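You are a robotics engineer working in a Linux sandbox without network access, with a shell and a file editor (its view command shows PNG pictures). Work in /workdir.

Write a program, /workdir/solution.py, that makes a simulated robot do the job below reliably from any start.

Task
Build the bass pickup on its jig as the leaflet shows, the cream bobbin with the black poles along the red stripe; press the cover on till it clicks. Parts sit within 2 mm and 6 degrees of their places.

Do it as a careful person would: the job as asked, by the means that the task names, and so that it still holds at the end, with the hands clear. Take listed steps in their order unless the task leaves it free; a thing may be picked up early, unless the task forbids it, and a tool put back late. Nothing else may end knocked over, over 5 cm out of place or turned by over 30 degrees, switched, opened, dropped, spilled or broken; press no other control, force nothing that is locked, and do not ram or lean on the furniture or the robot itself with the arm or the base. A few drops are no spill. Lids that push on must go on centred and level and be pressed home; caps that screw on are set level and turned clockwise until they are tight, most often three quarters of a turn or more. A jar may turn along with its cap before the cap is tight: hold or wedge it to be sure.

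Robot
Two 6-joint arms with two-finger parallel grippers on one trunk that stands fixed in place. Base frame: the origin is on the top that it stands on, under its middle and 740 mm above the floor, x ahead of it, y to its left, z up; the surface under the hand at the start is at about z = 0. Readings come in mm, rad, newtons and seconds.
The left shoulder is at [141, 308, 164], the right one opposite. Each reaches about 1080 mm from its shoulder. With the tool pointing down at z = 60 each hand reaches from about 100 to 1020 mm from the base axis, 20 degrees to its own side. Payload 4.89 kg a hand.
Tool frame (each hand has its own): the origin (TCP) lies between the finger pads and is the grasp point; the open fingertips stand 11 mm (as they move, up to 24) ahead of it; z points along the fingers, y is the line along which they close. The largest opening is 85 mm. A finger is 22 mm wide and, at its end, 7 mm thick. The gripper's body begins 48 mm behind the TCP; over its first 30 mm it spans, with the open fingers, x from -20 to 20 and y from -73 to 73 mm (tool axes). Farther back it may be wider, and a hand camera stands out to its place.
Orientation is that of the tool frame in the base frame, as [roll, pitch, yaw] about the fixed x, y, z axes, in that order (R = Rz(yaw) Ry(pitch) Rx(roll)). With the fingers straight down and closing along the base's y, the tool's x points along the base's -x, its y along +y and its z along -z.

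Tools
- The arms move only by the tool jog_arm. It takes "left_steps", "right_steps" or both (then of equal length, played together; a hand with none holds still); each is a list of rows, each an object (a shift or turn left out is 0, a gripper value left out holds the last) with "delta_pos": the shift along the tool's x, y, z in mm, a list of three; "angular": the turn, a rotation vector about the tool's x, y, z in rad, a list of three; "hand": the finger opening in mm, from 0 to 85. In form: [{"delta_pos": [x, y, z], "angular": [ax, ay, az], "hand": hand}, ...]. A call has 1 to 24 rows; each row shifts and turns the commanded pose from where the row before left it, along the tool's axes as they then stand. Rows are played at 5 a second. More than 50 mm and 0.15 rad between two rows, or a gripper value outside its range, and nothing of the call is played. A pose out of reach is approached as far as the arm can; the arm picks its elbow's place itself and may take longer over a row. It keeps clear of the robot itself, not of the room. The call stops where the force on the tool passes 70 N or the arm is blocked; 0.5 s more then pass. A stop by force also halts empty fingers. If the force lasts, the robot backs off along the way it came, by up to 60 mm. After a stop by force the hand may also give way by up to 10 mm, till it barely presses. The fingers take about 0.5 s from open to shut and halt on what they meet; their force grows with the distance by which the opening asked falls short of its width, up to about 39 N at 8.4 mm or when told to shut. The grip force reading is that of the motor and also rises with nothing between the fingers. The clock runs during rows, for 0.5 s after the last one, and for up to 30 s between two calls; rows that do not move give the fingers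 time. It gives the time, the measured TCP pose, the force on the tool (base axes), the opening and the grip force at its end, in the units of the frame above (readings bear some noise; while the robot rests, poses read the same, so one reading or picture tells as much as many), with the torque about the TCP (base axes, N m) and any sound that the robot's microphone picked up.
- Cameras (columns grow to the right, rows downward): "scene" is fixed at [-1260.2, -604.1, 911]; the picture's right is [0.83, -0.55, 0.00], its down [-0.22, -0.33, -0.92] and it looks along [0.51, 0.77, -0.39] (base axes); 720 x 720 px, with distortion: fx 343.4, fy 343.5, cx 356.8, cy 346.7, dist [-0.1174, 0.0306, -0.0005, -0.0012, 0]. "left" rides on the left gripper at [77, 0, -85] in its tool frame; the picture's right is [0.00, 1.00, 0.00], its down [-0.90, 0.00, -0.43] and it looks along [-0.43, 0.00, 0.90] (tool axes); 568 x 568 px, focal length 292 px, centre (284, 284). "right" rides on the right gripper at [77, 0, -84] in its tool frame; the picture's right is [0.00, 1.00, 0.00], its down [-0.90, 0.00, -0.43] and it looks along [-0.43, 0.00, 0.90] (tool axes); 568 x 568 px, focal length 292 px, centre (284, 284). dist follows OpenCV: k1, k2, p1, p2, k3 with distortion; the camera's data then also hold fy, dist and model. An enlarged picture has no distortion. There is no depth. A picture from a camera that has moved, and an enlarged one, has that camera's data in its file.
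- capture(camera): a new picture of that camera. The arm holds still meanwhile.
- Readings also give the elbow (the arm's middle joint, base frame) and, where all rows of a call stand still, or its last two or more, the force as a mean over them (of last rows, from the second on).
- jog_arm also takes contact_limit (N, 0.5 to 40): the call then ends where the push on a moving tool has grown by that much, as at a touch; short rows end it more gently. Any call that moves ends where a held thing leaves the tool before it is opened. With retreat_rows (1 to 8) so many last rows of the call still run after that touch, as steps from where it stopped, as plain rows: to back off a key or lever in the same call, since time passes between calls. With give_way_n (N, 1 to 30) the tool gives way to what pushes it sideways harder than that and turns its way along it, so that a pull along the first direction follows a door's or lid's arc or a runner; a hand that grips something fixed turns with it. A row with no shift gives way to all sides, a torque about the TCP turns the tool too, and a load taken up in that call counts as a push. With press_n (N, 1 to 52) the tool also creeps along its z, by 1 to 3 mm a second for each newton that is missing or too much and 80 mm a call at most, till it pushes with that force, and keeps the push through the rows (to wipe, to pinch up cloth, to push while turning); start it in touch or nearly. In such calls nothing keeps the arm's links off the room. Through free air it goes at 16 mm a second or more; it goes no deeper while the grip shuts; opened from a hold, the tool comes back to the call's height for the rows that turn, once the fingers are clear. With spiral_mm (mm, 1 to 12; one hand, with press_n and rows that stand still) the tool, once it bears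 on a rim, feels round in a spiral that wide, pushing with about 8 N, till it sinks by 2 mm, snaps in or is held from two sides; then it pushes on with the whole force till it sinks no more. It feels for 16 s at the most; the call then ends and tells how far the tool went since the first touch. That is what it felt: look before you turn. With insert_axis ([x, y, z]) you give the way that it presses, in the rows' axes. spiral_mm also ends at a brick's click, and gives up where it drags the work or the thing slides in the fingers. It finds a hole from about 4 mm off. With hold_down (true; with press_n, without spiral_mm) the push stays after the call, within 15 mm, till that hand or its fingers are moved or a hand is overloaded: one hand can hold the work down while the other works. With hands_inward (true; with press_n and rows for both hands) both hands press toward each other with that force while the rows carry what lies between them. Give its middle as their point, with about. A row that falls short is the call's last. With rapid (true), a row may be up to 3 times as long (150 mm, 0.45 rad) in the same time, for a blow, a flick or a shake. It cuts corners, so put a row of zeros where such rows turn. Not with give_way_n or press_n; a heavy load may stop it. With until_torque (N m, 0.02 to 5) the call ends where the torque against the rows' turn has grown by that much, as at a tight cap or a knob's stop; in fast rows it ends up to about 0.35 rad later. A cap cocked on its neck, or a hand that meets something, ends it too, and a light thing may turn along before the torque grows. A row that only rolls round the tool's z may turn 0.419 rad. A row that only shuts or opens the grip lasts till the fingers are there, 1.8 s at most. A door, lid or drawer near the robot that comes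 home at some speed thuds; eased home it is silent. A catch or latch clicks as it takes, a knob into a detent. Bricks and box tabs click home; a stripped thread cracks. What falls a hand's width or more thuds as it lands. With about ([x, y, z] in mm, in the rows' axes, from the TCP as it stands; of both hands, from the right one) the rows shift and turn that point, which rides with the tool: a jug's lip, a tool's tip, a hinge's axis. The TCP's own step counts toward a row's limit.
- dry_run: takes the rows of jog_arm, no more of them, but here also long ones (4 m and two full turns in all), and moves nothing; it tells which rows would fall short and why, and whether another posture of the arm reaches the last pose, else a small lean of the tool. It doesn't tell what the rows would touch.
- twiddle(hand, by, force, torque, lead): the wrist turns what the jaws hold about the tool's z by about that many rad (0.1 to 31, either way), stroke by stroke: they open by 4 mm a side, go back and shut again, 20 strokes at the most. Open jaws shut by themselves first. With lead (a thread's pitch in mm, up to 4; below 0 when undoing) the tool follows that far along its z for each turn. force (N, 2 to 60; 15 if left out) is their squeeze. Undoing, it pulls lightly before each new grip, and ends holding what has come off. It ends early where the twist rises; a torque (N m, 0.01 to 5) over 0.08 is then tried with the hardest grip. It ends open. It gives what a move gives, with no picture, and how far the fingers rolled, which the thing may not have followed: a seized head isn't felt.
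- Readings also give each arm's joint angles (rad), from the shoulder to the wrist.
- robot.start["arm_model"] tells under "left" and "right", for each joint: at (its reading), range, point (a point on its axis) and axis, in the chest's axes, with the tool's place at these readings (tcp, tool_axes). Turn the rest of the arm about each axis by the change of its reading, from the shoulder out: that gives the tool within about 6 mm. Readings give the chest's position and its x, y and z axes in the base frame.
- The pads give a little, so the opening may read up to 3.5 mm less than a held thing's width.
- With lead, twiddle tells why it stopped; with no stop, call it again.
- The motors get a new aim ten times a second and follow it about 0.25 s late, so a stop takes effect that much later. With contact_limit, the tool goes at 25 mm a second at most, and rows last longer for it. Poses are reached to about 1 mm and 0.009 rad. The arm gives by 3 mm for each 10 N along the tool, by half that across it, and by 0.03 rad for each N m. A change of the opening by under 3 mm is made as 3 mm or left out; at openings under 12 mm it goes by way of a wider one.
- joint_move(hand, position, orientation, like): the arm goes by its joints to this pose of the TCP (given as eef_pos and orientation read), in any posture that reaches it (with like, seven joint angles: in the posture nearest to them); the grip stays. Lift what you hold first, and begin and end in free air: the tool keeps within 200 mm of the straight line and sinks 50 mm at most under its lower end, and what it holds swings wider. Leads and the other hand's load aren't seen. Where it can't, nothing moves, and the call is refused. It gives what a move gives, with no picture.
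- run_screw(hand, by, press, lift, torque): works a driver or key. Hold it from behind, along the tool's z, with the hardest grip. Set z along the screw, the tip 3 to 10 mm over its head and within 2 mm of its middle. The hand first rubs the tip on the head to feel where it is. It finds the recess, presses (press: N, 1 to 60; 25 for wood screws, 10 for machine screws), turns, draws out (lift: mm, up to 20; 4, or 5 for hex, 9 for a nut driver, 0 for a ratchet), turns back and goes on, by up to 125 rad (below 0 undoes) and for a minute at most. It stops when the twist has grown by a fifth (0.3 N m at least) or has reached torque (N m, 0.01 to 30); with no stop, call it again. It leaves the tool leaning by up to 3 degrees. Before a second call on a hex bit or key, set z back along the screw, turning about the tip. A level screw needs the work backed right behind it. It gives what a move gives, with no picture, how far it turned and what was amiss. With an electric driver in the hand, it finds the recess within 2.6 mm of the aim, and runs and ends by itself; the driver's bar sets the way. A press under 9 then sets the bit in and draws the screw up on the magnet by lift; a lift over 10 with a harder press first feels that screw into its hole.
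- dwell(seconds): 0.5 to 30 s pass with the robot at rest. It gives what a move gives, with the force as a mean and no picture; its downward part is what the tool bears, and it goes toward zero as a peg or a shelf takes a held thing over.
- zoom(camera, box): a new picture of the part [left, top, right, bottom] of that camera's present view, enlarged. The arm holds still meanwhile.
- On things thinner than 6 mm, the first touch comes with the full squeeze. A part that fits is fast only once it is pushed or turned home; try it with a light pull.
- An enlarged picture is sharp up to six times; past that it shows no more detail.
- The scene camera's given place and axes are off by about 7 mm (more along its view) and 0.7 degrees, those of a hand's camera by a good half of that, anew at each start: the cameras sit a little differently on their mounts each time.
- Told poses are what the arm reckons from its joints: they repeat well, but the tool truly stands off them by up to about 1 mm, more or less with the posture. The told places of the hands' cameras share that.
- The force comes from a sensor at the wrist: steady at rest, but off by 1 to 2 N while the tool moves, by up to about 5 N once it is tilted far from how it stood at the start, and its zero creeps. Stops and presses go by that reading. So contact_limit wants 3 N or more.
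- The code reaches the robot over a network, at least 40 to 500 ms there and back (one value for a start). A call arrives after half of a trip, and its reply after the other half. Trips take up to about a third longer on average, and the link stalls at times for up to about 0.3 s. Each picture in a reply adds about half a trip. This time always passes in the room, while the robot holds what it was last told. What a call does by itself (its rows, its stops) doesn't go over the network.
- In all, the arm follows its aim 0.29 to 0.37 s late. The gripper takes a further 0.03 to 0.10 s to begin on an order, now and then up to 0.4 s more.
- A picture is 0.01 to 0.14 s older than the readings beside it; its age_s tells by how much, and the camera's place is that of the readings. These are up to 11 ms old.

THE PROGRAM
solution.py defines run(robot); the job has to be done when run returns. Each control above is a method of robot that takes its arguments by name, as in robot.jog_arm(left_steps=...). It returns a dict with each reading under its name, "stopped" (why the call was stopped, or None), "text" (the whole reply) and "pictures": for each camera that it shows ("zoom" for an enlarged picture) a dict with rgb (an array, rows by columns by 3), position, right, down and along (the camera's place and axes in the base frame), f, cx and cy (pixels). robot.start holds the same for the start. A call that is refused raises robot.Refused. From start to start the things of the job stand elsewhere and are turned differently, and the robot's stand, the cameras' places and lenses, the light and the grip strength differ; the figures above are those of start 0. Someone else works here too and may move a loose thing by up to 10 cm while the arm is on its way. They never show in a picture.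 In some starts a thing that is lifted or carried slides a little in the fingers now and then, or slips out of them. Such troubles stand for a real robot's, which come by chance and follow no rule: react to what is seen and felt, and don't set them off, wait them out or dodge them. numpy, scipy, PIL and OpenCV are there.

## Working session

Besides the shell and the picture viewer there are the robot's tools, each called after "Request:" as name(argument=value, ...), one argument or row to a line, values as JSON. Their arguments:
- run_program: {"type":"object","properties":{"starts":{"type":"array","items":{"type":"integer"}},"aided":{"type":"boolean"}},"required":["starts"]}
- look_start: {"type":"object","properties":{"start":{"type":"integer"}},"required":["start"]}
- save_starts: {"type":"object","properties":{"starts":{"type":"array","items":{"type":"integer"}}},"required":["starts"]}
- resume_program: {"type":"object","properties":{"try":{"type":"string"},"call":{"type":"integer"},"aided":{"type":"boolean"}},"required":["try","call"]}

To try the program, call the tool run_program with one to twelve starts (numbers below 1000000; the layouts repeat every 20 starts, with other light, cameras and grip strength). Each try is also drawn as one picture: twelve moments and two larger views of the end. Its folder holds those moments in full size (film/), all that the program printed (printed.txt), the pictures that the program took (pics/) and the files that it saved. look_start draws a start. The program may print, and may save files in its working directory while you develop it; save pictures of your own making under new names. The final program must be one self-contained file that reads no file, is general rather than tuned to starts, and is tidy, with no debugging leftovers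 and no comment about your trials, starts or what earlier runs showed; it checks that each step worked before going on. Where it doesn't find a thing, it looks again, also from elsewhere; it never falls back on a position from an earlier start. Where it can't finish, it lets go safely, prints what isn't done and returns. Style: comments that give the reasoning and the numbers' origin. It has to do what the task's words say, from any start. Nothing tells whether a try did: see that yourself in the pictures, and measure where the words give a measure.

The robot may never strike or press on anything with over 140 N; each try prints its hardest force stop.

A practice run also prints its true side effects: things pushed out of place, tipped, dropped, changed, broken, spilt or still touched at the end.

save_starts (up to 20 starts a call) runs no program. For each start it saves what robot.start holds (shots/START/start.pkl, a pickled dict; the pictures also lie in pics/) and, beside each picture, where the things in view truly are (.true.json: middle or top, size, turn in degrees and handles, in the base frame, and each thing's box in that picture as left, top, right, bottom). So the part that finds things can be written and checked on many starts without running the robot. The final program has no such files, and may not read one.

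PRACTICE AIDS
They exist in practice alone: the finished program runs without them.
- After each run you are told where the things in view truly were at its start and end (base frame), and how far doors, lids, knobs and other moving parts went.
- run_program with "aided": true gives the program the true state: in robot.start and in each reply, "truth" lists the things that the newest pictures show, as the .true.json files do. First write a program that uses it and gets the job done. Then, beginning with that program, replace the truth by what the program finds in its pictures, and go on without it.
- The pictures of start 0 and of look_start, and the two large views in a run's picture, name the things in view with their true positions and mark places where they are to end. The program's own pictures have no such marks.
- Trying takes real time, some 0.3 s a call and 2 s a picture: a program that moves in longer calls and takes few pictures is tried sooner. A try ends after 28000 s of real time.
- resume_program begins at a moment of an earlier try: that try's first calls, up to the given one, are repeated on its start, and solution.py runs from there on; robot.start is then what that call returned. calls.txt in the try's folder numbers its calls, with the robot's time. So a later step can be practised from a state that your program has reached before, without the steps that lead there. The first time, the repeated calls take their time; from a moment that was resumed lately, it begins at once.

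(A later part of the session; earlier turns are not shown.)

View /workdir/m1.png

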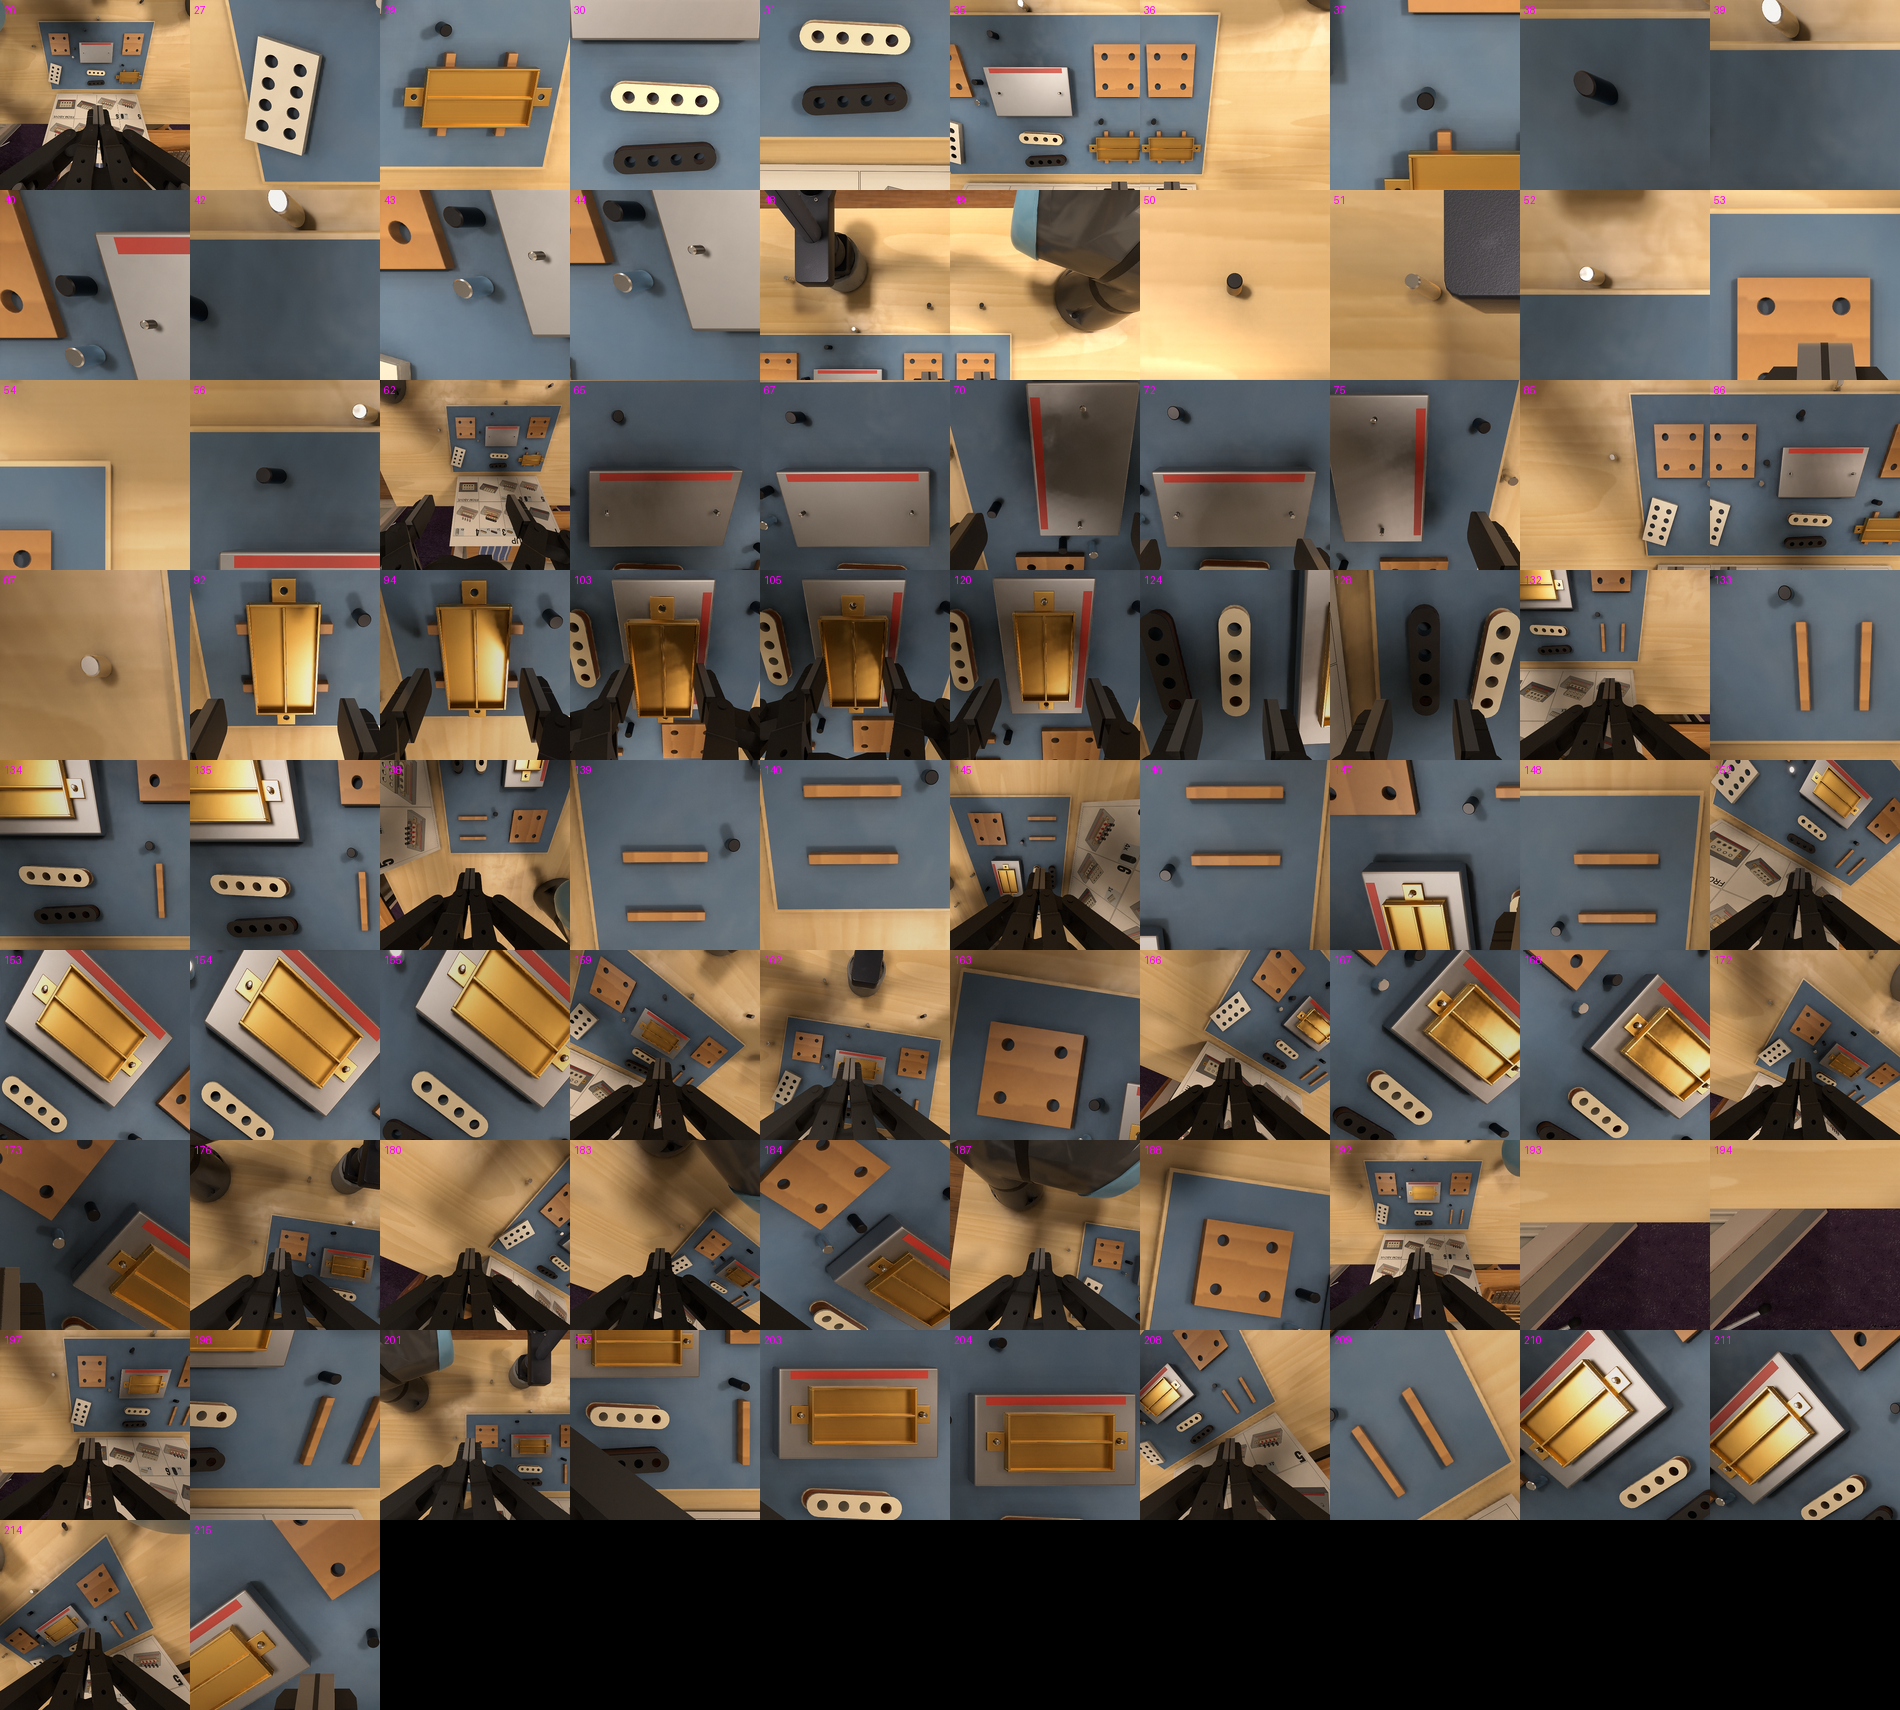

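```bash
cd /workdir; ls; ls src; wc -l src/*.py; cmp solution.py final_v3.py && echo same
```

```text
__pycache__
base.py
bob.pkl
build.sh
cal.pkl
cand.pkl
cand2.pkl
col.pkl
crops.pkl
data.py
dev.py
e1.py
ed.py
feat.npy
final.sh
final_v1.py
final_v2.py
final_v3.py
flat.pkl
heldpoles.pkl
jig.pkl
lay.pkl
lib.py
lint.py
m1.png
m2.png
m222.png
m222b.png
m3.png
m306.png
mont.py
pics
pol.pkl
poles.txt
runs
shots
show.sh
solution.py
src
src_bak1
src_bak2
src_v1
start0
summ.py
t1.py
t10.py
t11.py
t12.py
t13.py
t14.py
t15.py
t16.py
t17.py
t18.py
t19.py
t2.py
t20.py
t21.py
t22.py
t23.py
t24.py
t25.py
t26.py
t27.py
t28.py
t29.py
t3.py
t30.py
t31.py
t32.py
t33.py
t34.py
t35.py
t36.py
t37.py
t38.py
t39.py
t4.py
t40.py
t41.py
t42.py
t43.py
t5.py
t6.py
t60.py
t61.py
t62.py
t63.py
t64.py
t65.py
t66.py
t67.py
t7.py
t8.py
t9.py
trouble.sh
vis.py
x_dev.py
x_drop.py
x_e1.py
x_e10.py
x_e11.py
x_e2.py
x_e3.py
x_e4.py
x_e5.py
x_e6.py
x_e7.py
x_e8.py
x_e9.py
x_reach.py
x_surv.py
a_head.py
b_geometry.py
c_vision.py
d_bench.py
d_finding.py
d_things.py
e_arm.py
f_grasps.py
f_hold.py
g_job.py
   48 src/a_head.py
  187 src/b_geometry.py
  208 src/c_vision.py
   50 src/d_bench.py
  230 src/d_finding.py
   87 src/d_things.py
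  180 src/e_arm.py
  109 src/f_grasps.py
   80 src/f_hold.py
  673 src/g_job.py
 1852 total
same
```

```bash
cd /workdir; cat src/d_finding.py
```

```text
# ---------------------------------------------------------- finding things

def in_red(view):
    """The view with redness for its tone: about 0.9 on the stripe, and 0.2 or less on wood, brass and steel."""
    red, green, blue = np.moveaxis(view.tone, -1, 0)
    other = copy.copy(view)
    other.tone = np.dstack([red - green - np.maximum(green - blue, 0)] * 3)
    return other


def find_jig(view):
    """The jig's pose from its stripe, or None."""
    red = in_red(view).tone[..., 0]
    level = JIG_TOP + STRIPE_Z
    count, labels = cv2.connectedComponents((red > max(0.25, 0.5 * np.percentile(red, 99.9))).astype(np.uint8))
    for label in np.argsort(-np.bincount(labels.ravel(), minlength=count))[1:6]:
        patch = view.on_plane(np.argwhere(labels == label)[:, ::-1], level)[:, :2]
        corners = cv2.boxPoints(cv2.minAreaRect(patch.astype(np.float32)))
        short, long = sorted(np.diff(corners[:3], axis=0), key=np.linalg.norm)
        scale = STRIPE[0] / np.linalg.norm(long)
        if abs(scale - 1) > 0.15 or not 3 < np.linalg.norm(short) < 12:
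            continue
        # Its length tells its distance better than a camera does that is not calibrated yet.
        middle = view.camera.p + scale * (np.append(corners.mean(axis=0), level) - view.camera.p)
        # The stripe looks the same both ways round; the jig's outline tells which is right.
        outline = rectangle(0, 0, 0, *JIG)
        ways = [Pose.of(*middle, math.atan2(long[1], long[0]) + turn) @ Pose.of(0, -STRIPE_Y, -STRIPE_Z)
                for turn in (0, math.pi)]
        return max(ways, key=lambda way: matches(view, outline, way, 4, cell=2.0)[0][0])
    return None


def calibrate(views):
    """The correction to the camera's told pose (in its own axes) with which all
    views agree on the stripe, and the jig's pose. None if they do not agree."""
    traced, jig = [], None
    for view in views:
        rough = find_jig(view)
        if rough is None:
            continue
        red, jig = in_red(view), jig or Pose.of(*rough.p[:2], JIG_TOP, rough.yaw)
        rough = rough if rough.R[0] @ jig.R[0] > 0 else rough @ Pose.of(y=2 * STRIPE_Y, yaw=math.pi)
        # Each view is traced by itself first, as they still differ by up to 15 mm.
        rough = refine([red], STRIPE_EDGES, rough, [5, 5, 10, 0.01, 0.03, 0.05], reach=3.0)
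        points, tangents = seen_from(STRIPE_EDGES, rough, None)
        found, across, clear = trace(red, points, tangents, 3.0)
        clear &= view.shows(points)
        traced.append((view, STRIPE_EDGES[clear, :3], found[clear], across[clear]))
    if len(traced) < len(views) - 1:
        return None

    def misfit(trial):
        moved = jig.nudged([trial[6], trial[7], 0, 0, 0, trial[8]])
        errors = []
        for view, points, found, across in traced:
            view.camera = view.told.nudged(trial)
            errors.append(((view.project(moved @ points) - found) * across).sum(axis=1) + trial[9])
        return np.concatenate(errors)

    best = least_squares(misfit, np.zeros(10), loss='soft_l1', f_scale=0.3, x_scale='jac')
    jig = jig.nudged([best.x[6], best.x[7], 0, 0, 0, best.x[8]])
    # The ends are judged by themselves: short as they are, they alone fix the distance.
    for edges in (STRIPE_SIDES, STRIPE_ENDS):
        print('   calibration', np.array([support(in_red(view), edges, jig, 0.6) for view in views]))  #dev
        if np.mean([support(in_red(view), edges, jig, 0.6) for view, *_ in traced]) < 0.8:
            return None
    return best.x[:6], jig


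def pole_top_edges(eye):
    """A standing pole, with little weight on its side: a silver one mirrors the ground there."""
    edges = pole_edges(eye)
    top = edges[:, 2] >= POLE_LENGTH / 2 - POLE_CHAMFER - 1e-6
    return np.vstack([edges[top], edges[~top][::3]])


def lying_silver_edges(eye):
    """A lying pole, with its frame's x downward, whose flanks mirror the ground and vanish in it.
    What shows instead are the two lines where it mirrors the horizon."""
    edges, end = pole_edges(eye), math.copysign(POLE_LENGTH / 2 - POLE_CHAMFER, eye[2])
    lines = []
    for way in (-1, 1):
        angle = (math.atan2(eye[1], eye[0]) % (2 * math.pi) + math.pi + way * math.pi / 2) / 2
        x, y = POLE_RADIUS * math.cos(angle), POLE_RADIUS * math.sin(angle)
        lines.append(segment((x, y, way * -end), (x, y, way * end), 0.7))
    return np.vstack([edges[np.abs(edges[:, 5]) < 0.9], *lines])


def pole_guesses(place, ground):
    """(shape, pose, turns, spread) for a pole that stands, and for a black and a silver one that lie, at a place."""
    lying = (Pose.of(*place[:2], ground + POLE_RADIUS, pitch=math.pi / 2), np.arange(18) * math.pi / 18,
             [0.05, 1, 1, 0.1, 0.001, 0.001])
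    return ((pole_top_edges, Pose.of(*place[:2], ground + POLE_LENGTH / 2), (0.0,), [1, 1, 0.05, 0.001, 0.001, 0.001]),
            (pole_edges, *lying), (lying_silver_edges, *lying))


def pole_candidates(view, bench):
    """(score, place) of all that may be a pole, in a view that is blind to the known things."""
    found, tile = [], 90
    corners = np.array([[i, j, 0] for i in (-1, 0, 1) for j in (-1, 0, 1)]) * tile / 2
    rimless = view.without(bench.rim, 3.0)      # the board's rim looks like a lying pole's sides
    for x in np.arange(-90, 600, tile):
        for y in np.arange(-540, 600, tile):
            middle = np.array([x, y, 0.0])
            # Beyond 50 degrees from the plumb line the picture gets too coarse.
            near = np.linalg.norm((middle - view.camera.p)[:2]) < 1.2 * view.camera.p[2]
            if near and view.shows(middle + corners).any():
                for shape, pose, turns, _ in pole_guesses(middle, min(bench.ground(middle), BOARD_TOP)):
                    found += matches(rimless if pose.tilt else view, shape, pose, tile / 2, turns[::2], count=4)
    return [(score, pose.p) for score, pose in found if score > 0.3]


def find_pole(view, bench, place, radius, sight=None):
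    """The best (score, pose) of a pole, standing or lying, near a place in an enlarged view.
    sight is the line (eye, direction) along which it was seen from elsewhere."""
    def best_on(level, around, reach):
        # Its shadow and its chamfer give good matches 1 or 2 mm beside the right one; sharpness decides.
        found = []
        for shape, guess, turns, spread in pole_guesses(view.on_plane(view.project(around), level + 7), level):
            for score, pose in matches(view, shape, guess, reach, turns, cell=0.5, count=5, apart=0.9):
                pose = refine([view], shape, pose, spread, reach=0.6)
                found.append(((score + crispness(view, shape, pose)) / 2, pose))
        return max(found, key=lambda entry: entry[0])

    levels = (*bench.LEVELS, DECK)
    first = min(levels, key=lambda level: abs(level + 7 - place[2]))
    score, pose = best_on(first, place, radius)

    # One picture only gives a line of sight. The pole is where that line meets ground of
    # the right height; near an edge two levels may do, and the other line of sight decides.
    def doubt(level):
        spot = view.on_plane(view.project(pose.p), pose.p[2] - first + level)
        aside = np.linalg.norm(np.cross(spot - sight[0], sight[1])) if sight else 0.0
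        grounded = [abs(bench.ground(spot + step) - level) < 1 for step in arc(0, 0, 0, 2, 4)[:, :3]]
        return 20 * (not any(grounded)) + min(aside, 10) + abs(level - first) / 9

    level = min(levels, key=doubt)
    return (score, pose) if level == first else best_on(level, pose.p, 5.0)


def pole_shade(view, pose):
    """Above 0 for a silver pole, below for a black one. The top does not tell, as a black one glares grey."""
    eye = pose.inverse() @ view.camera.p
    bearing, up = math.atan2(eye[1], eye[0]), np.sign(eye[2])
    # The chamfer mirrors the room: a silver one at 57 of 255 or more, a black one at under 35.
    chamfer = arc(0, 0, up * (POLE_LENGTH - POLE_CHAMFER) / 2, POLE_RADIUS - POLE_CHAMFER / 2, 32,
                  bearing - math.pi / 2, math.pi)[None, :, :3]
    shade = math.log(np.percentile(view.grey(pose @ chamfer), 25) / 45)
    if math.hypot(eye[0], eye[1]) < 0.25 * abs(eye[2]):
        return shade
    # The side mirrors the ground: a silver one at 0.7 of its brightness or more, a black one at under 0.55.
    angle, along = np.meshgrid(bearing + np.linspace(-0.8, 0.8, 9), np.linspace(-5, 4, 7))
    normals = np.stack([np.cos(angle), np.sin(angle), 0 * angle], axis=-1) @ pose.R.T
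    side = pose.p + POLE_RADIUS * normals + np.multiply.outer(up * along, pose.R[:, 2])
    if pose.tilt < 0.8:
        # The very spots that it mirrors: by the board's edge the ground is light on one side and dark on the other.
        rays = side - view.camera.p
        rays -= 2 * (rays * normals).sum(axis=-1, keepdims=True) * normals
        ground, share = side + rays * (pose.p[2] - POLE_LENGTH / 2 - side[..., 2:]) / rays[..., 2:], 50
    else:
        # A lying one mirrors the lamps along its back, so its darker parts count.
        ground, share = (pose.p + arc(0, 0, -POLE_RADIUS, 16, 32)[:, :3])[None], 25
    if view.shows(side).mean() < 0.5 or view.shows(ground).mean() < 0.4:
        return shade
    pole, around = (view.grey(points)[view.shows(points)] for points in (side, ground))
    return shade + math.log(np.percentile(pole, share) / np.median(around) / 0.63)


def bobbin_shade(view, pose):
    """Above 0 for the cream bobbin, below for the black one, from its top between the holes."""
    between = np.array([[[x, y, BOBBIN[2]] for x in (-19, 0, 19) for y in (-6, 0, 6)]])
    return math.log(np.median(view.grey(pose @ between)) / 100)


def copper_end(view, pose):
    """1 or -1: the end of a bobbin at which the winding shows inside the last hole."""
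    eye, red = pose.inverse() @ view.camera.p, in_red(view).tone[..., 0]

    def lining(end):
        x = end * HOLES[-1]
        far = math.atan2(-eye[1], x - eye[0])
        wall = np.array([arc(x, 0, BOBBIN[2] - depth, BOBBIN_HOLE / 2, 7, far - 0.8, 1.6)[:, :3]
                         for depth in (3, 4.5, 6)])
        return np.median(sample(red, view.project(pose @ wall)))

    print('   lining %.2f %.2f' % (lining(1), lining(-1)))  #dev
    return max((1, -1), key=lining)


def flat_candidates(view, kind):
    """(score, pose) of the likeliest places for a flat part in a wide view."""
    middle = view.on_plane(np.array([0.5, 0.35]) * len(view.open), BOARD_TOP)
    allowed = None
    if kind is BASEPLATE:
        # Its straight edges could be anything's, but brass is yellower than any wood:
        # green over blue is 0.5 or more in tone, the table's and the holders' under 0.46.
        yellow = cv2.blur(view.tone[..., 1] - view.tone[..., 2], (9, 9))
        limit = np.percentile(yellow[view.open > 0], 90) + 0.1

        def allowed(places):
            return sample(yellow, view.project(places)) > limit
    return matches(view, kind.edges, Pose.of(*middle), 1.1 * view.camera.p[2], np.arange(36) * math.pi / 36,
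                   cell=2.0, allowed=allowed, count=3)


def find_flat(view, bench, kind, guess, radius, turn):
    """The best (support, pose) of a flat part near a guess, in an enlarged view. It may
    lie on any level from the table to the jig, or aslant across the board's edge."""
    turns = np.arange(-turn, turn + 0.01, 0.035)
    rough = []
    for z in (guess.p[2], *np.arange(0, JIG_TOP + 10, 4.5)):
        start = Pose(view.on_plane(view.project(guess.p), z), guess.R)
        # A row of holes also fits one hole off, so the search goes that far along it.
        rough += matches(view, kind.edges, start, 22, turns,
                         allowed=lambda places: np.abs((start.inverse() @ places)[..., 1]) < radius)
    best = (0.0, guess)
    for _, pose in sorted(rough, key=lambda found: -found[0])[:3]:
        # A wide reach finds a tilted part, but may be drawn off by other edges.
        for start in (pose, refine([view], kind.edges, pose, FREE, 3.0)):
            fit = refine([view], kind.edges, start, FREE, 1.0)
            best = max(best, (support(view, kind.edges, fit), fit), key=lambda found: found[0])
    # One picture tells height and tilt only roughly, so flat on a known level is preferred.
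    score, pose = best
    level = min(bench.LEVELS, key=lambda z: abs(z - pose.p[2]))
    top = view.on_plane(view.project(pose @ [0, 0, kind.size[2]]), level + kind.size[2])
    flat = refine([view], kind.edges, Pose.of(*top[:2], level, pose.yaw), LEVEL, reach=1.5)
    flat_score = support(view, kind.edges, flat)
    return (flat_score, flat) if flat_score > score - 0.12 else best
```

```bash
cd /workdir; cat src/g_job.py | sed -n 1,360p
```

```text
# --------------------------------------------------------------------- job

HIGH = 390.0        # a hand at this height clears the leaflet (265) and all else on the table
TRAVEL = 120.0      # and at this one, everything on the board


class Job:
    def __init__(self, robot):
        self.arms = [Arm(robot, 'left'), Arm(robot, 'right')]
        self.active = None      # one arm works at a time, while the other is parked
        self.hold = None
        self.placed = None      # a part that was let go in its seat, and is not checked yet
        self.jig = None
        self.bench = None
        self.loose = []         # the things that lie about, as last seen
        self.built = []         # those that are in the pickup, one for each step done
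        self.snapshot = None    # (arm, pose, view) of the pickup after the last step
        self.carried = False    # whether something was carried since then, and so may have been dropped on it
        self.last_seen = None   # where a thing was before it went missing
        self.vacant = []        # places where a thing was expected and was not
        self.failed = []        # (arm, pose) of the grasps that came to nothing

    # ---- moving about

    def park(self, arm):
        """Up and out to its own side, where it is out of the other arm's way."""
        place = np.array([430.0, arm.sign * 500.0, HIGH])
        here = arm.aim
        way = [Pose.of(*here[:2], HIGH, here[3]), Pose.of(*place, arm.heading(place))]
        if self.bench and arm is self.active:
            way = self.route(arm, Pose.of(300, arm.sign * 100, 260), arm.opening) or way[:1]
            way.append(Pose.of(*place, arm.heading(place)))
        arm.move(*way)

    def use(self, arm):
        if self.active is not arm:
            if self.active is not None:
                self.park(self.active)
            self.active = arm
            arm.move(Pose.of(300, arm.sign * 100, HIGH))
        return arm

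    def obstacles(self, but=None):
        things = [thing for thing in self.loose + self.built if thing is not but]
        feet = [box for arm in self.arms for box in arm.foot]       # the rest of the robot is left to its dry run
        return [self.bench.table, self.bench.board] + self.bench.fixtures + boxes_of(things) + feet

    def route(self, arm, goal, opening, height=TRAVEL):
        """Goals that lead up, across at this height and down, clear of everything and within
        reach, or None. The hand turns at the first of four places that has room for it."""
        up, over = (Pose([*pose.p[:2], max(pose.p[2], height)], pose.R) for pose in (arm.aimed, goal))
        hub = np.array([max(self.jig.p[0], 280), self.jig.p[1], max(up.p[2], over.p[2])])
        obstacles = self.obstacles()
        for way in ([], [Pose(up.p, over.R)], [Pose(over.p, up.R)], [Pose(hub, up.R), Pose(hub, over.R)]):
            goals = [up, *way, over, goal]
            hands = [Pose.of(*state) for state in arm.path(goals, step=30, turn=0.3)[1][1:]]
            if has_room(arm, hands, opening, obstacles) and arm.reaches(*goals):
                return goals
        return None

    def go(self, arm, goal, opening):
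        """Take an empty hand to a pose. False if there is no way."""
        way = self.route(self.use(arm), goal, opening)
        if way:
            arm.move(*way, opening=opening)
        return bool(way)

    def carry(self, pose):
        """Take the held thing to a pose, just over all that stands about. False if there is no way."""
        hold = self.hold
        tallest = max([JIG_TOP + PIN_HEIGHT] + [box.top for box in boxes_of(self.built + self.loose)])
        way = self.route(hold.arm, hold.hand_for(pose), hold.width, tallest + 12 + max(hold.reach, 28))
        if way:
            hold.arm.move(*way, step=30)
            hold.check()
        return bool(way)

    # ---- setting up

    def set_up(self):
        for arm in self.arms:
            self.park(arm)
        for arm in self.arms:
            for _ in range(3):
                with contextlib.suppress(Setback):
                    if self.spot_jig(self.use(arm)) and self.calibrate(arm):
                        break
            else:
                raise Unfinished('the %s camera could not be calibrated on the jig' % arm.side)
            with contextlib.suppress(Setback):
                self.search([(arm, station) for station in self.survey(arm)])
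        with contextlib.suppress(Setback):
            self.search(self.stations())

    def spot_jig(self, arm):
        """Find the jig from high up, wherever it is."""
        for x, y in ((300, arm.sign * 100), (380, 0), (300, -arm.sign * 150), (300, arm.sign * 250)):
            arm.move(Pose([*arm.aim[:2], HIGH], arm.aimed.R), Pose.of(x, y, HIGH))
            pose = find_jig(arm.look())
            if pose:
                self.move_jig(pose)
                return True
        return False

    def move_jig(self, pose):
        pose = Pose.of(*pose.p[:2], JIG_TOP, pose.yaw)
        for thing in self.built:
            thing.pose = pose @ self.jig.inverse() @ thing.pose
        self.jig = pose
        if self.bench:
            self.bench.put_jig(pose, sum(part.kind is COIL for part in self.built) == 2)

    def calibrate(self, arm):
        """Learn how the camera sits on the hand, and how high the fingertips really are."""
        # Places over the jig (x, y, z, yaw). Turning about the stripe shows the camera's
        # offset, the two heights its slant, and the steps along the stripe its roll.
        stations = ((70, -10, 130, math.pi / 2), (-70, -10, 130, math.pi / 2), (0, -15, 70, 0),
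                    (0, -5, 70, math.pi / 2), (0, -15, 70, math.pi))
        views, hands = [], []
        for station in stations:
            arm.move(self.jig @ Pose.of(*station))
            views.append(arm.look(self.jig @ [0, STRIPE_Y, 0], 165))
            hands.append(arm.pose)
        found = calibrate(views)
        if found is None:
            return False
        arm.correction = found[0]
        self.move_jig(found[1])
        self.bench = self.bench or Bench(self.jig)
        # Touch the jig's top with the fingertips.
        over = self.jig @ Pose.of(z=fingertip(12) + 4, yaw=math.pi)
        arm.move(over, opening=12)
        touched = arm.feel(over.shifted([0, 0, -8]))
        lift = JIG_TOP + fingertip(12) - arm.pose.p[2]
        arm.move(Pose.of(*arm.aim[:2], TRAVEL, arm.aim[3]))
        if not touched:
            return False
        # camera = hand + mount turned with the hand + a fixed shift
        system = np.vstack([np.hstack([hand.R, np.eye(3)[:, :2]]) for hand in hands])
        gaps = np.concatenate([view.told.p - hand.p for view, hand in zip(views, hands)])
        arm.bias = np.append(np.linalg.lstsq(system, gaps, rcond=None)[0][3:], lift)
        arm.aim[:3] += arm.bias
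        mounts = [hand.shifted(arm.bias).inverse() @ view.told for view, hand in zip(views, hands)]
        arm.mount = Pose(np.mean([mount.p for mount in mounts], axis=0),
                         Rotation.from_matrix([mount.R for mount in mounts]).mean().as_matrix())
        arm.jig = self.jig  #dev
        return True

    # ---- knowing where things are

    def lacks(self, kind):
        """Whether fewer loose things of a kind are known than are still needed, colour by colour."""
        needed = [step.light for step in STEPS[len(self.built):] if step.kind is kind]
        known = [thing for thing in self.loose if thing.kind is kind]
        return len(known) < len(needed) or any(
            sum(thing.may_be(light) for thing in known) < needed.count(light) for light in set(needed))

    def doubted(self, place):
        return any(np.linalg.norm((place - old)[:2]) < 12 for old in self.vacant)

    def is_new(self, place):
        return all(box.distance(place) > 3 for box in boxes_of(self.loose + self.built))

    def scan_flat(self, arm, wide, kind):
        # The pickup stays in sight, as the part may have been left or dropped on it.
        known = [thing for thing in self.loose if thing.kind is not POLE]
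        known += [part for part in self.built if part.kind is kind]
        for score, pose in flat_candidates(wide.without(boxes_of(known) + [self.bench.leaflet]), kind):
            if score > 0.35 and self.lacks(kind):
                view = arm.look(pose.p, 150)
                share, pose = find_flat(view, self.bench, kind, pose, 8, 0.07)
                print('  ', kind.name, '%.2f %.2f' % (score, share), six(pose))  #dev
                if share > kind.sure and self.is_new(pose @ [0, 0, kind.top]):
                    self.loose.append(Thing(kind, pose, view))

    def scan_poles(self, arm):
        hidden = self.bench.clutter + boxes_of(self.loose + self.built + self.arms)
        candidates, tried = [], []
        for side in (0.29, 0.71):   # the half of the picture that the fingers leave free, in two pieces
            candidates += pole_candidates(arm.zoom(side, 0.29, 0.58).without(hidden, 2.0), self.bench)
        for _, place in sorted(candidates, key=lambda found: -found[0])[:16]:
            if self.lacks(POLE) and all(np.linalg.norm(place - old) > 15 for old in tried):
                tried.append(place)
                view = arm.look(place, 60).without(hidden)
                sure, pose = find_pole(view, self.bench, place, 8)
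                print('   pole %.2f %.2f' % (_, sure), six(pose), '%.2f' % pole_shade(view, pose))  #dev
                # Where a closer look has once found nothing, it takes more to be believed.
                if sure > POLE.sure + 0.15 * self.doubted(pose.p) and self.is_new(pose.p):
                    self.loose.append(Thing(POLE, pose, view))

    def scan_pickup(self):
        """On the pickup, holes and poles would hide a dropped pole; it shows as a change from the last picture."""
        arm, hand, before = self.snapshot
        TAG[0] = 'deck'  #dev
        if self.go(arm, hand, 60):
            view = self.look_at_pickup(arm).unlike(before, DECK)
            sure, pose = find_pole(view, self.bench, np.append(self.jig.p[:2], DECK + 7), 70)
            print('   pole deck %.2f' % sure, six(pose), view.open.mean())  #dev
            if sure > 0.5:      # a glint on the brass changes too, and scores up to about 0.45
                self.loose.append(Thing(POLE, pose, view))

    def survey(self, arm):
        """Places from which an arm sees the whole board, its own side of it, and the ground by the mast."""
        x, y = self.jig.p[:2]
        return [Pose.of(x + 60, y, HIGH), Pose.of(x + 60, y + arm.sign * 150, 260),
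                Pose.of(215, arm.sign * 180, 260, pitch=0.44)]

    def stations(self):
        """(arm, place) to look from: around where a thing was last, then closely all over the table."""
        def looking_at(x, y, yaw):
            arm = self.active if self.active.sign * y > -200 else self.arms[int(y < 0)]
            # Near the mast the hand keeps back and leans, so that the camera looks in.
            if x < 200:
                return arm, Pose.of(230, y, 190, yaw / 4, 0.44)
            return arm, Pose.of(x, y, 190, yaw) @ Pose.of(x=30)

        if self.last_seen is not None:
            for yaw in (0, math.pi / 2, -math.pi / 2):
                yield looking_at(*self.last_seen[:2], yaw)
        for arm in sorted(self.arms, key=lambda arm: arm is not self.active):
            for y in (0, 160, 320) if arm is self.active else (160, 320):
                for x in np.arange(self.jig.p[0] + 100, 60, -140):
                    yield looking_at(x, arm.sign * y, -arm.sign * 0.6)
            for station in self.survey(arm):
                yield arm, station

    def search(self, stations):
        """Look from one place after another, as long as something is lacking."""
        for arm, station in stations:
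            kinds = [kind for kind in (LID, BASEPLATE, COIL, POLE) if self.lacks(kind)]
            if not kinds:
                break
            if not self.go(arm, station, 0):
                print('no way to', arm.side, six(station))  #dev
                continue
            print('scan', arm.side, six(station), [kind.name for kind in kinds])  #dev
            TAG[0] = 'scan'  #dev
            wide = arm.look() if kinds != [POLE] else None
            for kind in kinds:
                if kind is not POLE:
                    self.scan_flat(arm, wide, kind)
                elif station.p[2] < HIGH:   # from up there a pole is too small
                    self.scan_poles(arm)

    def forget(self, thing):
        self.last_seen = thing.pose.p
        self.loose.remove(thing)

    def doubt(self, thing, trouble):
        """Give up on a thing that has been moved, or was only a shadow or an edge."""
        self.forget(thing)
        self.vacant.append(thing.pose.p)
        raise Setback(trouble)

    def see_again(self, arm, thing):
        """Renew a loose thing's pose from where the hand is."""
        TAG[0] = 'again'  #dev
        if thing.kind is POLE:
            # The bobbins cannot be blotted out under a pole that rests on them, so their holes are kept out of reach.
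            on_pickup = thing.pose.p[2] > DECK
            others = [] if on_pickup else [other for other in self.loose + self.built if other is not thing]
            view = arm.look(thing.pose.p, 70).without(boxes_of(others), 0.0)
            score, pose = find_pole(view, self.bench, thing.pose.p, 3 if on_pickup else 15, thing.sight)
        else:
            view = arm.look(thing.pose @ [0, 0, 8], 140)
            score, pose = find_flat(view, self.bench, thing.kind, thing.pose, 12, 0.14)
        print('   again', thing.kind.name, '%.2f' % score, six(pose), 'by', (pose.p - thing.pose.p), '%.2f' % thing.kind.shade(view, pose) if thing.kind.shade else '')  #dev
        if score < thing.kind.sure - 0.07:      # less will do where it is expected, and in the hand's shadow
            self.doubt(thing, 'the %s is no longer where it was' % thing.kind.name)
        if thing.lying and pose.R[:, 2] @ thing.pose.R[:, 2] < 0:
            pose = pose @ Pose.of(roll=math.pi)     # the end by which it is to be taken stays the same
        thing.pose = pose
        thing.note_colour(view)
        return view

    def look_at_pickup(self, arm):
        return arm.look(self.jig @ [0, 0, 12], 165)

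    def see_jig(self, view):
        """Follow the jig, and with it all that is built. False if it is not near its last place."""
        view = in_red(view.without(boxes_of(self.built), 0.5))
        pose = refine([view], STRIPE_EDGES, self.jig, LEVEL, reach=3.0)
        seen = support(view, STRIPE_EDGES, pose, least=0.1) > 0.6
        print('   jig', six(pose)[[0, 1, 3]], '%.2f' % support(view, STRIPE_EDGES, pose, least=0.1))  #dev
        if seen:
            self.move_jig(pose)
        return seen

    def see_built(self, view, thing):
        """Renew the pose of a flat part of the pickup, if it shows. Gives the share of its edges that do."""
        later = self.built[self.built.index(thing) + 1:]
        view = view.without(boxes_of(later), 0.5)
        pose = refine([view], thing.kind.edges, thing.pose, 0.3 * LEVEL, reach=1.0)
        share = support(view, thing.kind.edges, pose, least=0.2)
        print('   built', thing.kind.name, '%.2f' % share, six(self.jig.inverse() @ pose)[[0, 1, 3]])  #dev
        if share > 0.6:
            thing.pose = Pose.of(*pose.p[:2], thing.pose.p[2], pose.yaw)
        return share

    def seat(self, step):
        hosts = [self.built[index].pose for index in step.hosts] or [self.jig]
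        yaw = self.jig.yaw + np.mean([wrap(host.yaw - self.jig.yaw) for host in hosts])
        return Pose.of(*np.mean([host.p for host in hosts], axis=0), yaw) @ step.place

    # ---- picking up and setting aside

    def bother(self, arm, hand):
        """What speaks against this arm at this pose, on the scale of a grasp's cost: a wound-up
        wrist, a reach across to the other side, a change of arms, and having failed there before."""
        across = max(0, -arm.sign * hand.p[1] - 120)
        failed = sum(arm is other and np.linalg.norm(hand.p - old.p) < 15 and abs(wrap(hand.yaw - old.yaw)) < 0.6
                     for other, old in self.failed)
        return 0.3 * arm.winding(hand) + across / 20 + 4 * (arm is not self.active) + 10 * failed

    def plan_grasp(self, thing, depth):
        """The best (arm, grasp) that has room and is within reach. The hand is left hovering there."""
        options = [(arm, grasp, thing.pose @ grasp.hand)
                   for grasp in grasps_of(thing, thing.pose, depth) for arm in self.arms]
        options.sort(key=lambda option: option[1].cost + self.bother(option[0], option[2]))
        obstacles, unreached = self.obstacles(but=thing), set()
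        for arm, grasp, hand in options:
            high, over = Pose([*hand.p[:2], TRAVEL + 50], hand.R), hand @ Pose.of(z=HOVER)
            attitude = (arm, *hand.R.round(2).flat)
            # The last joint ends at 3.05.
            if arm.winding(hand) < 2.8 and attitude not in unreached and grasp.fits(arm, hand, obstacles):
                if arm.reaches(high, over, hand) and self.go(arm, over, grasp.opening):
                    print('grasp', arm.side, six(hand), grasp.cost)  #dev
                    return arm, grasp
                unreached.add(attitude)
        # It, or what seems to be in the way, may have been moved since; the second time it is believed.
        if thing.kind is not POLE and self.doubted(thing.pose.p):
            self.shove(thing)
        self.loose = [other for other in self.loose if np.linalg.norm(other.pose.p - thing.pose.p) > 80] + [thing]
        self.doubt(thing, 'there is no room to take the %s' % thing.kind.name)

    def pick(self, thing, step):
        for _ in range(3):
            before = thing.pose
            arm, grasp = self.plan_grasp(thing, step.depth)
            self.see_again(arm, thing)
            if thing.light != step.light:
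                raise Setback('this %s has the other colour' % thing.kind.name)
            change = before.inverse() @ thing.pose
            if (np.linalg.norm(change.p) < 6 and change.tilt < 0.3
                    and grasp.fits(arm, thing.pose @ grasp.hand, self.obstacles(but=thing))):
                break
        else:
            raise Setback('the %s does not stay put' % thing.kind.name)
        self.failed.append((arm, thing.pose @ grasp.hand))      # until the fingers have it
        arm.move(thing.pose @ grasp.hand @ Pose.of(z=22))
        before = thing.pose
        view = self.see_again(arm, thing)
        if (before.inverse() @ thing.pose).tilt > 0.3 or thing.light != step.light:
            raise Setback('the %s is not as it looked from afar' % thing.kind.name)
        hand = thing.pose @ grasp.hand
        if thing.kind is COIL:
            thing.pose = thing.pose @ Pose.of(yaw=math.pi * (copper_end(view, thing.pose) > 0))
        arm.move(hand @ Pose.of(z=14))
```

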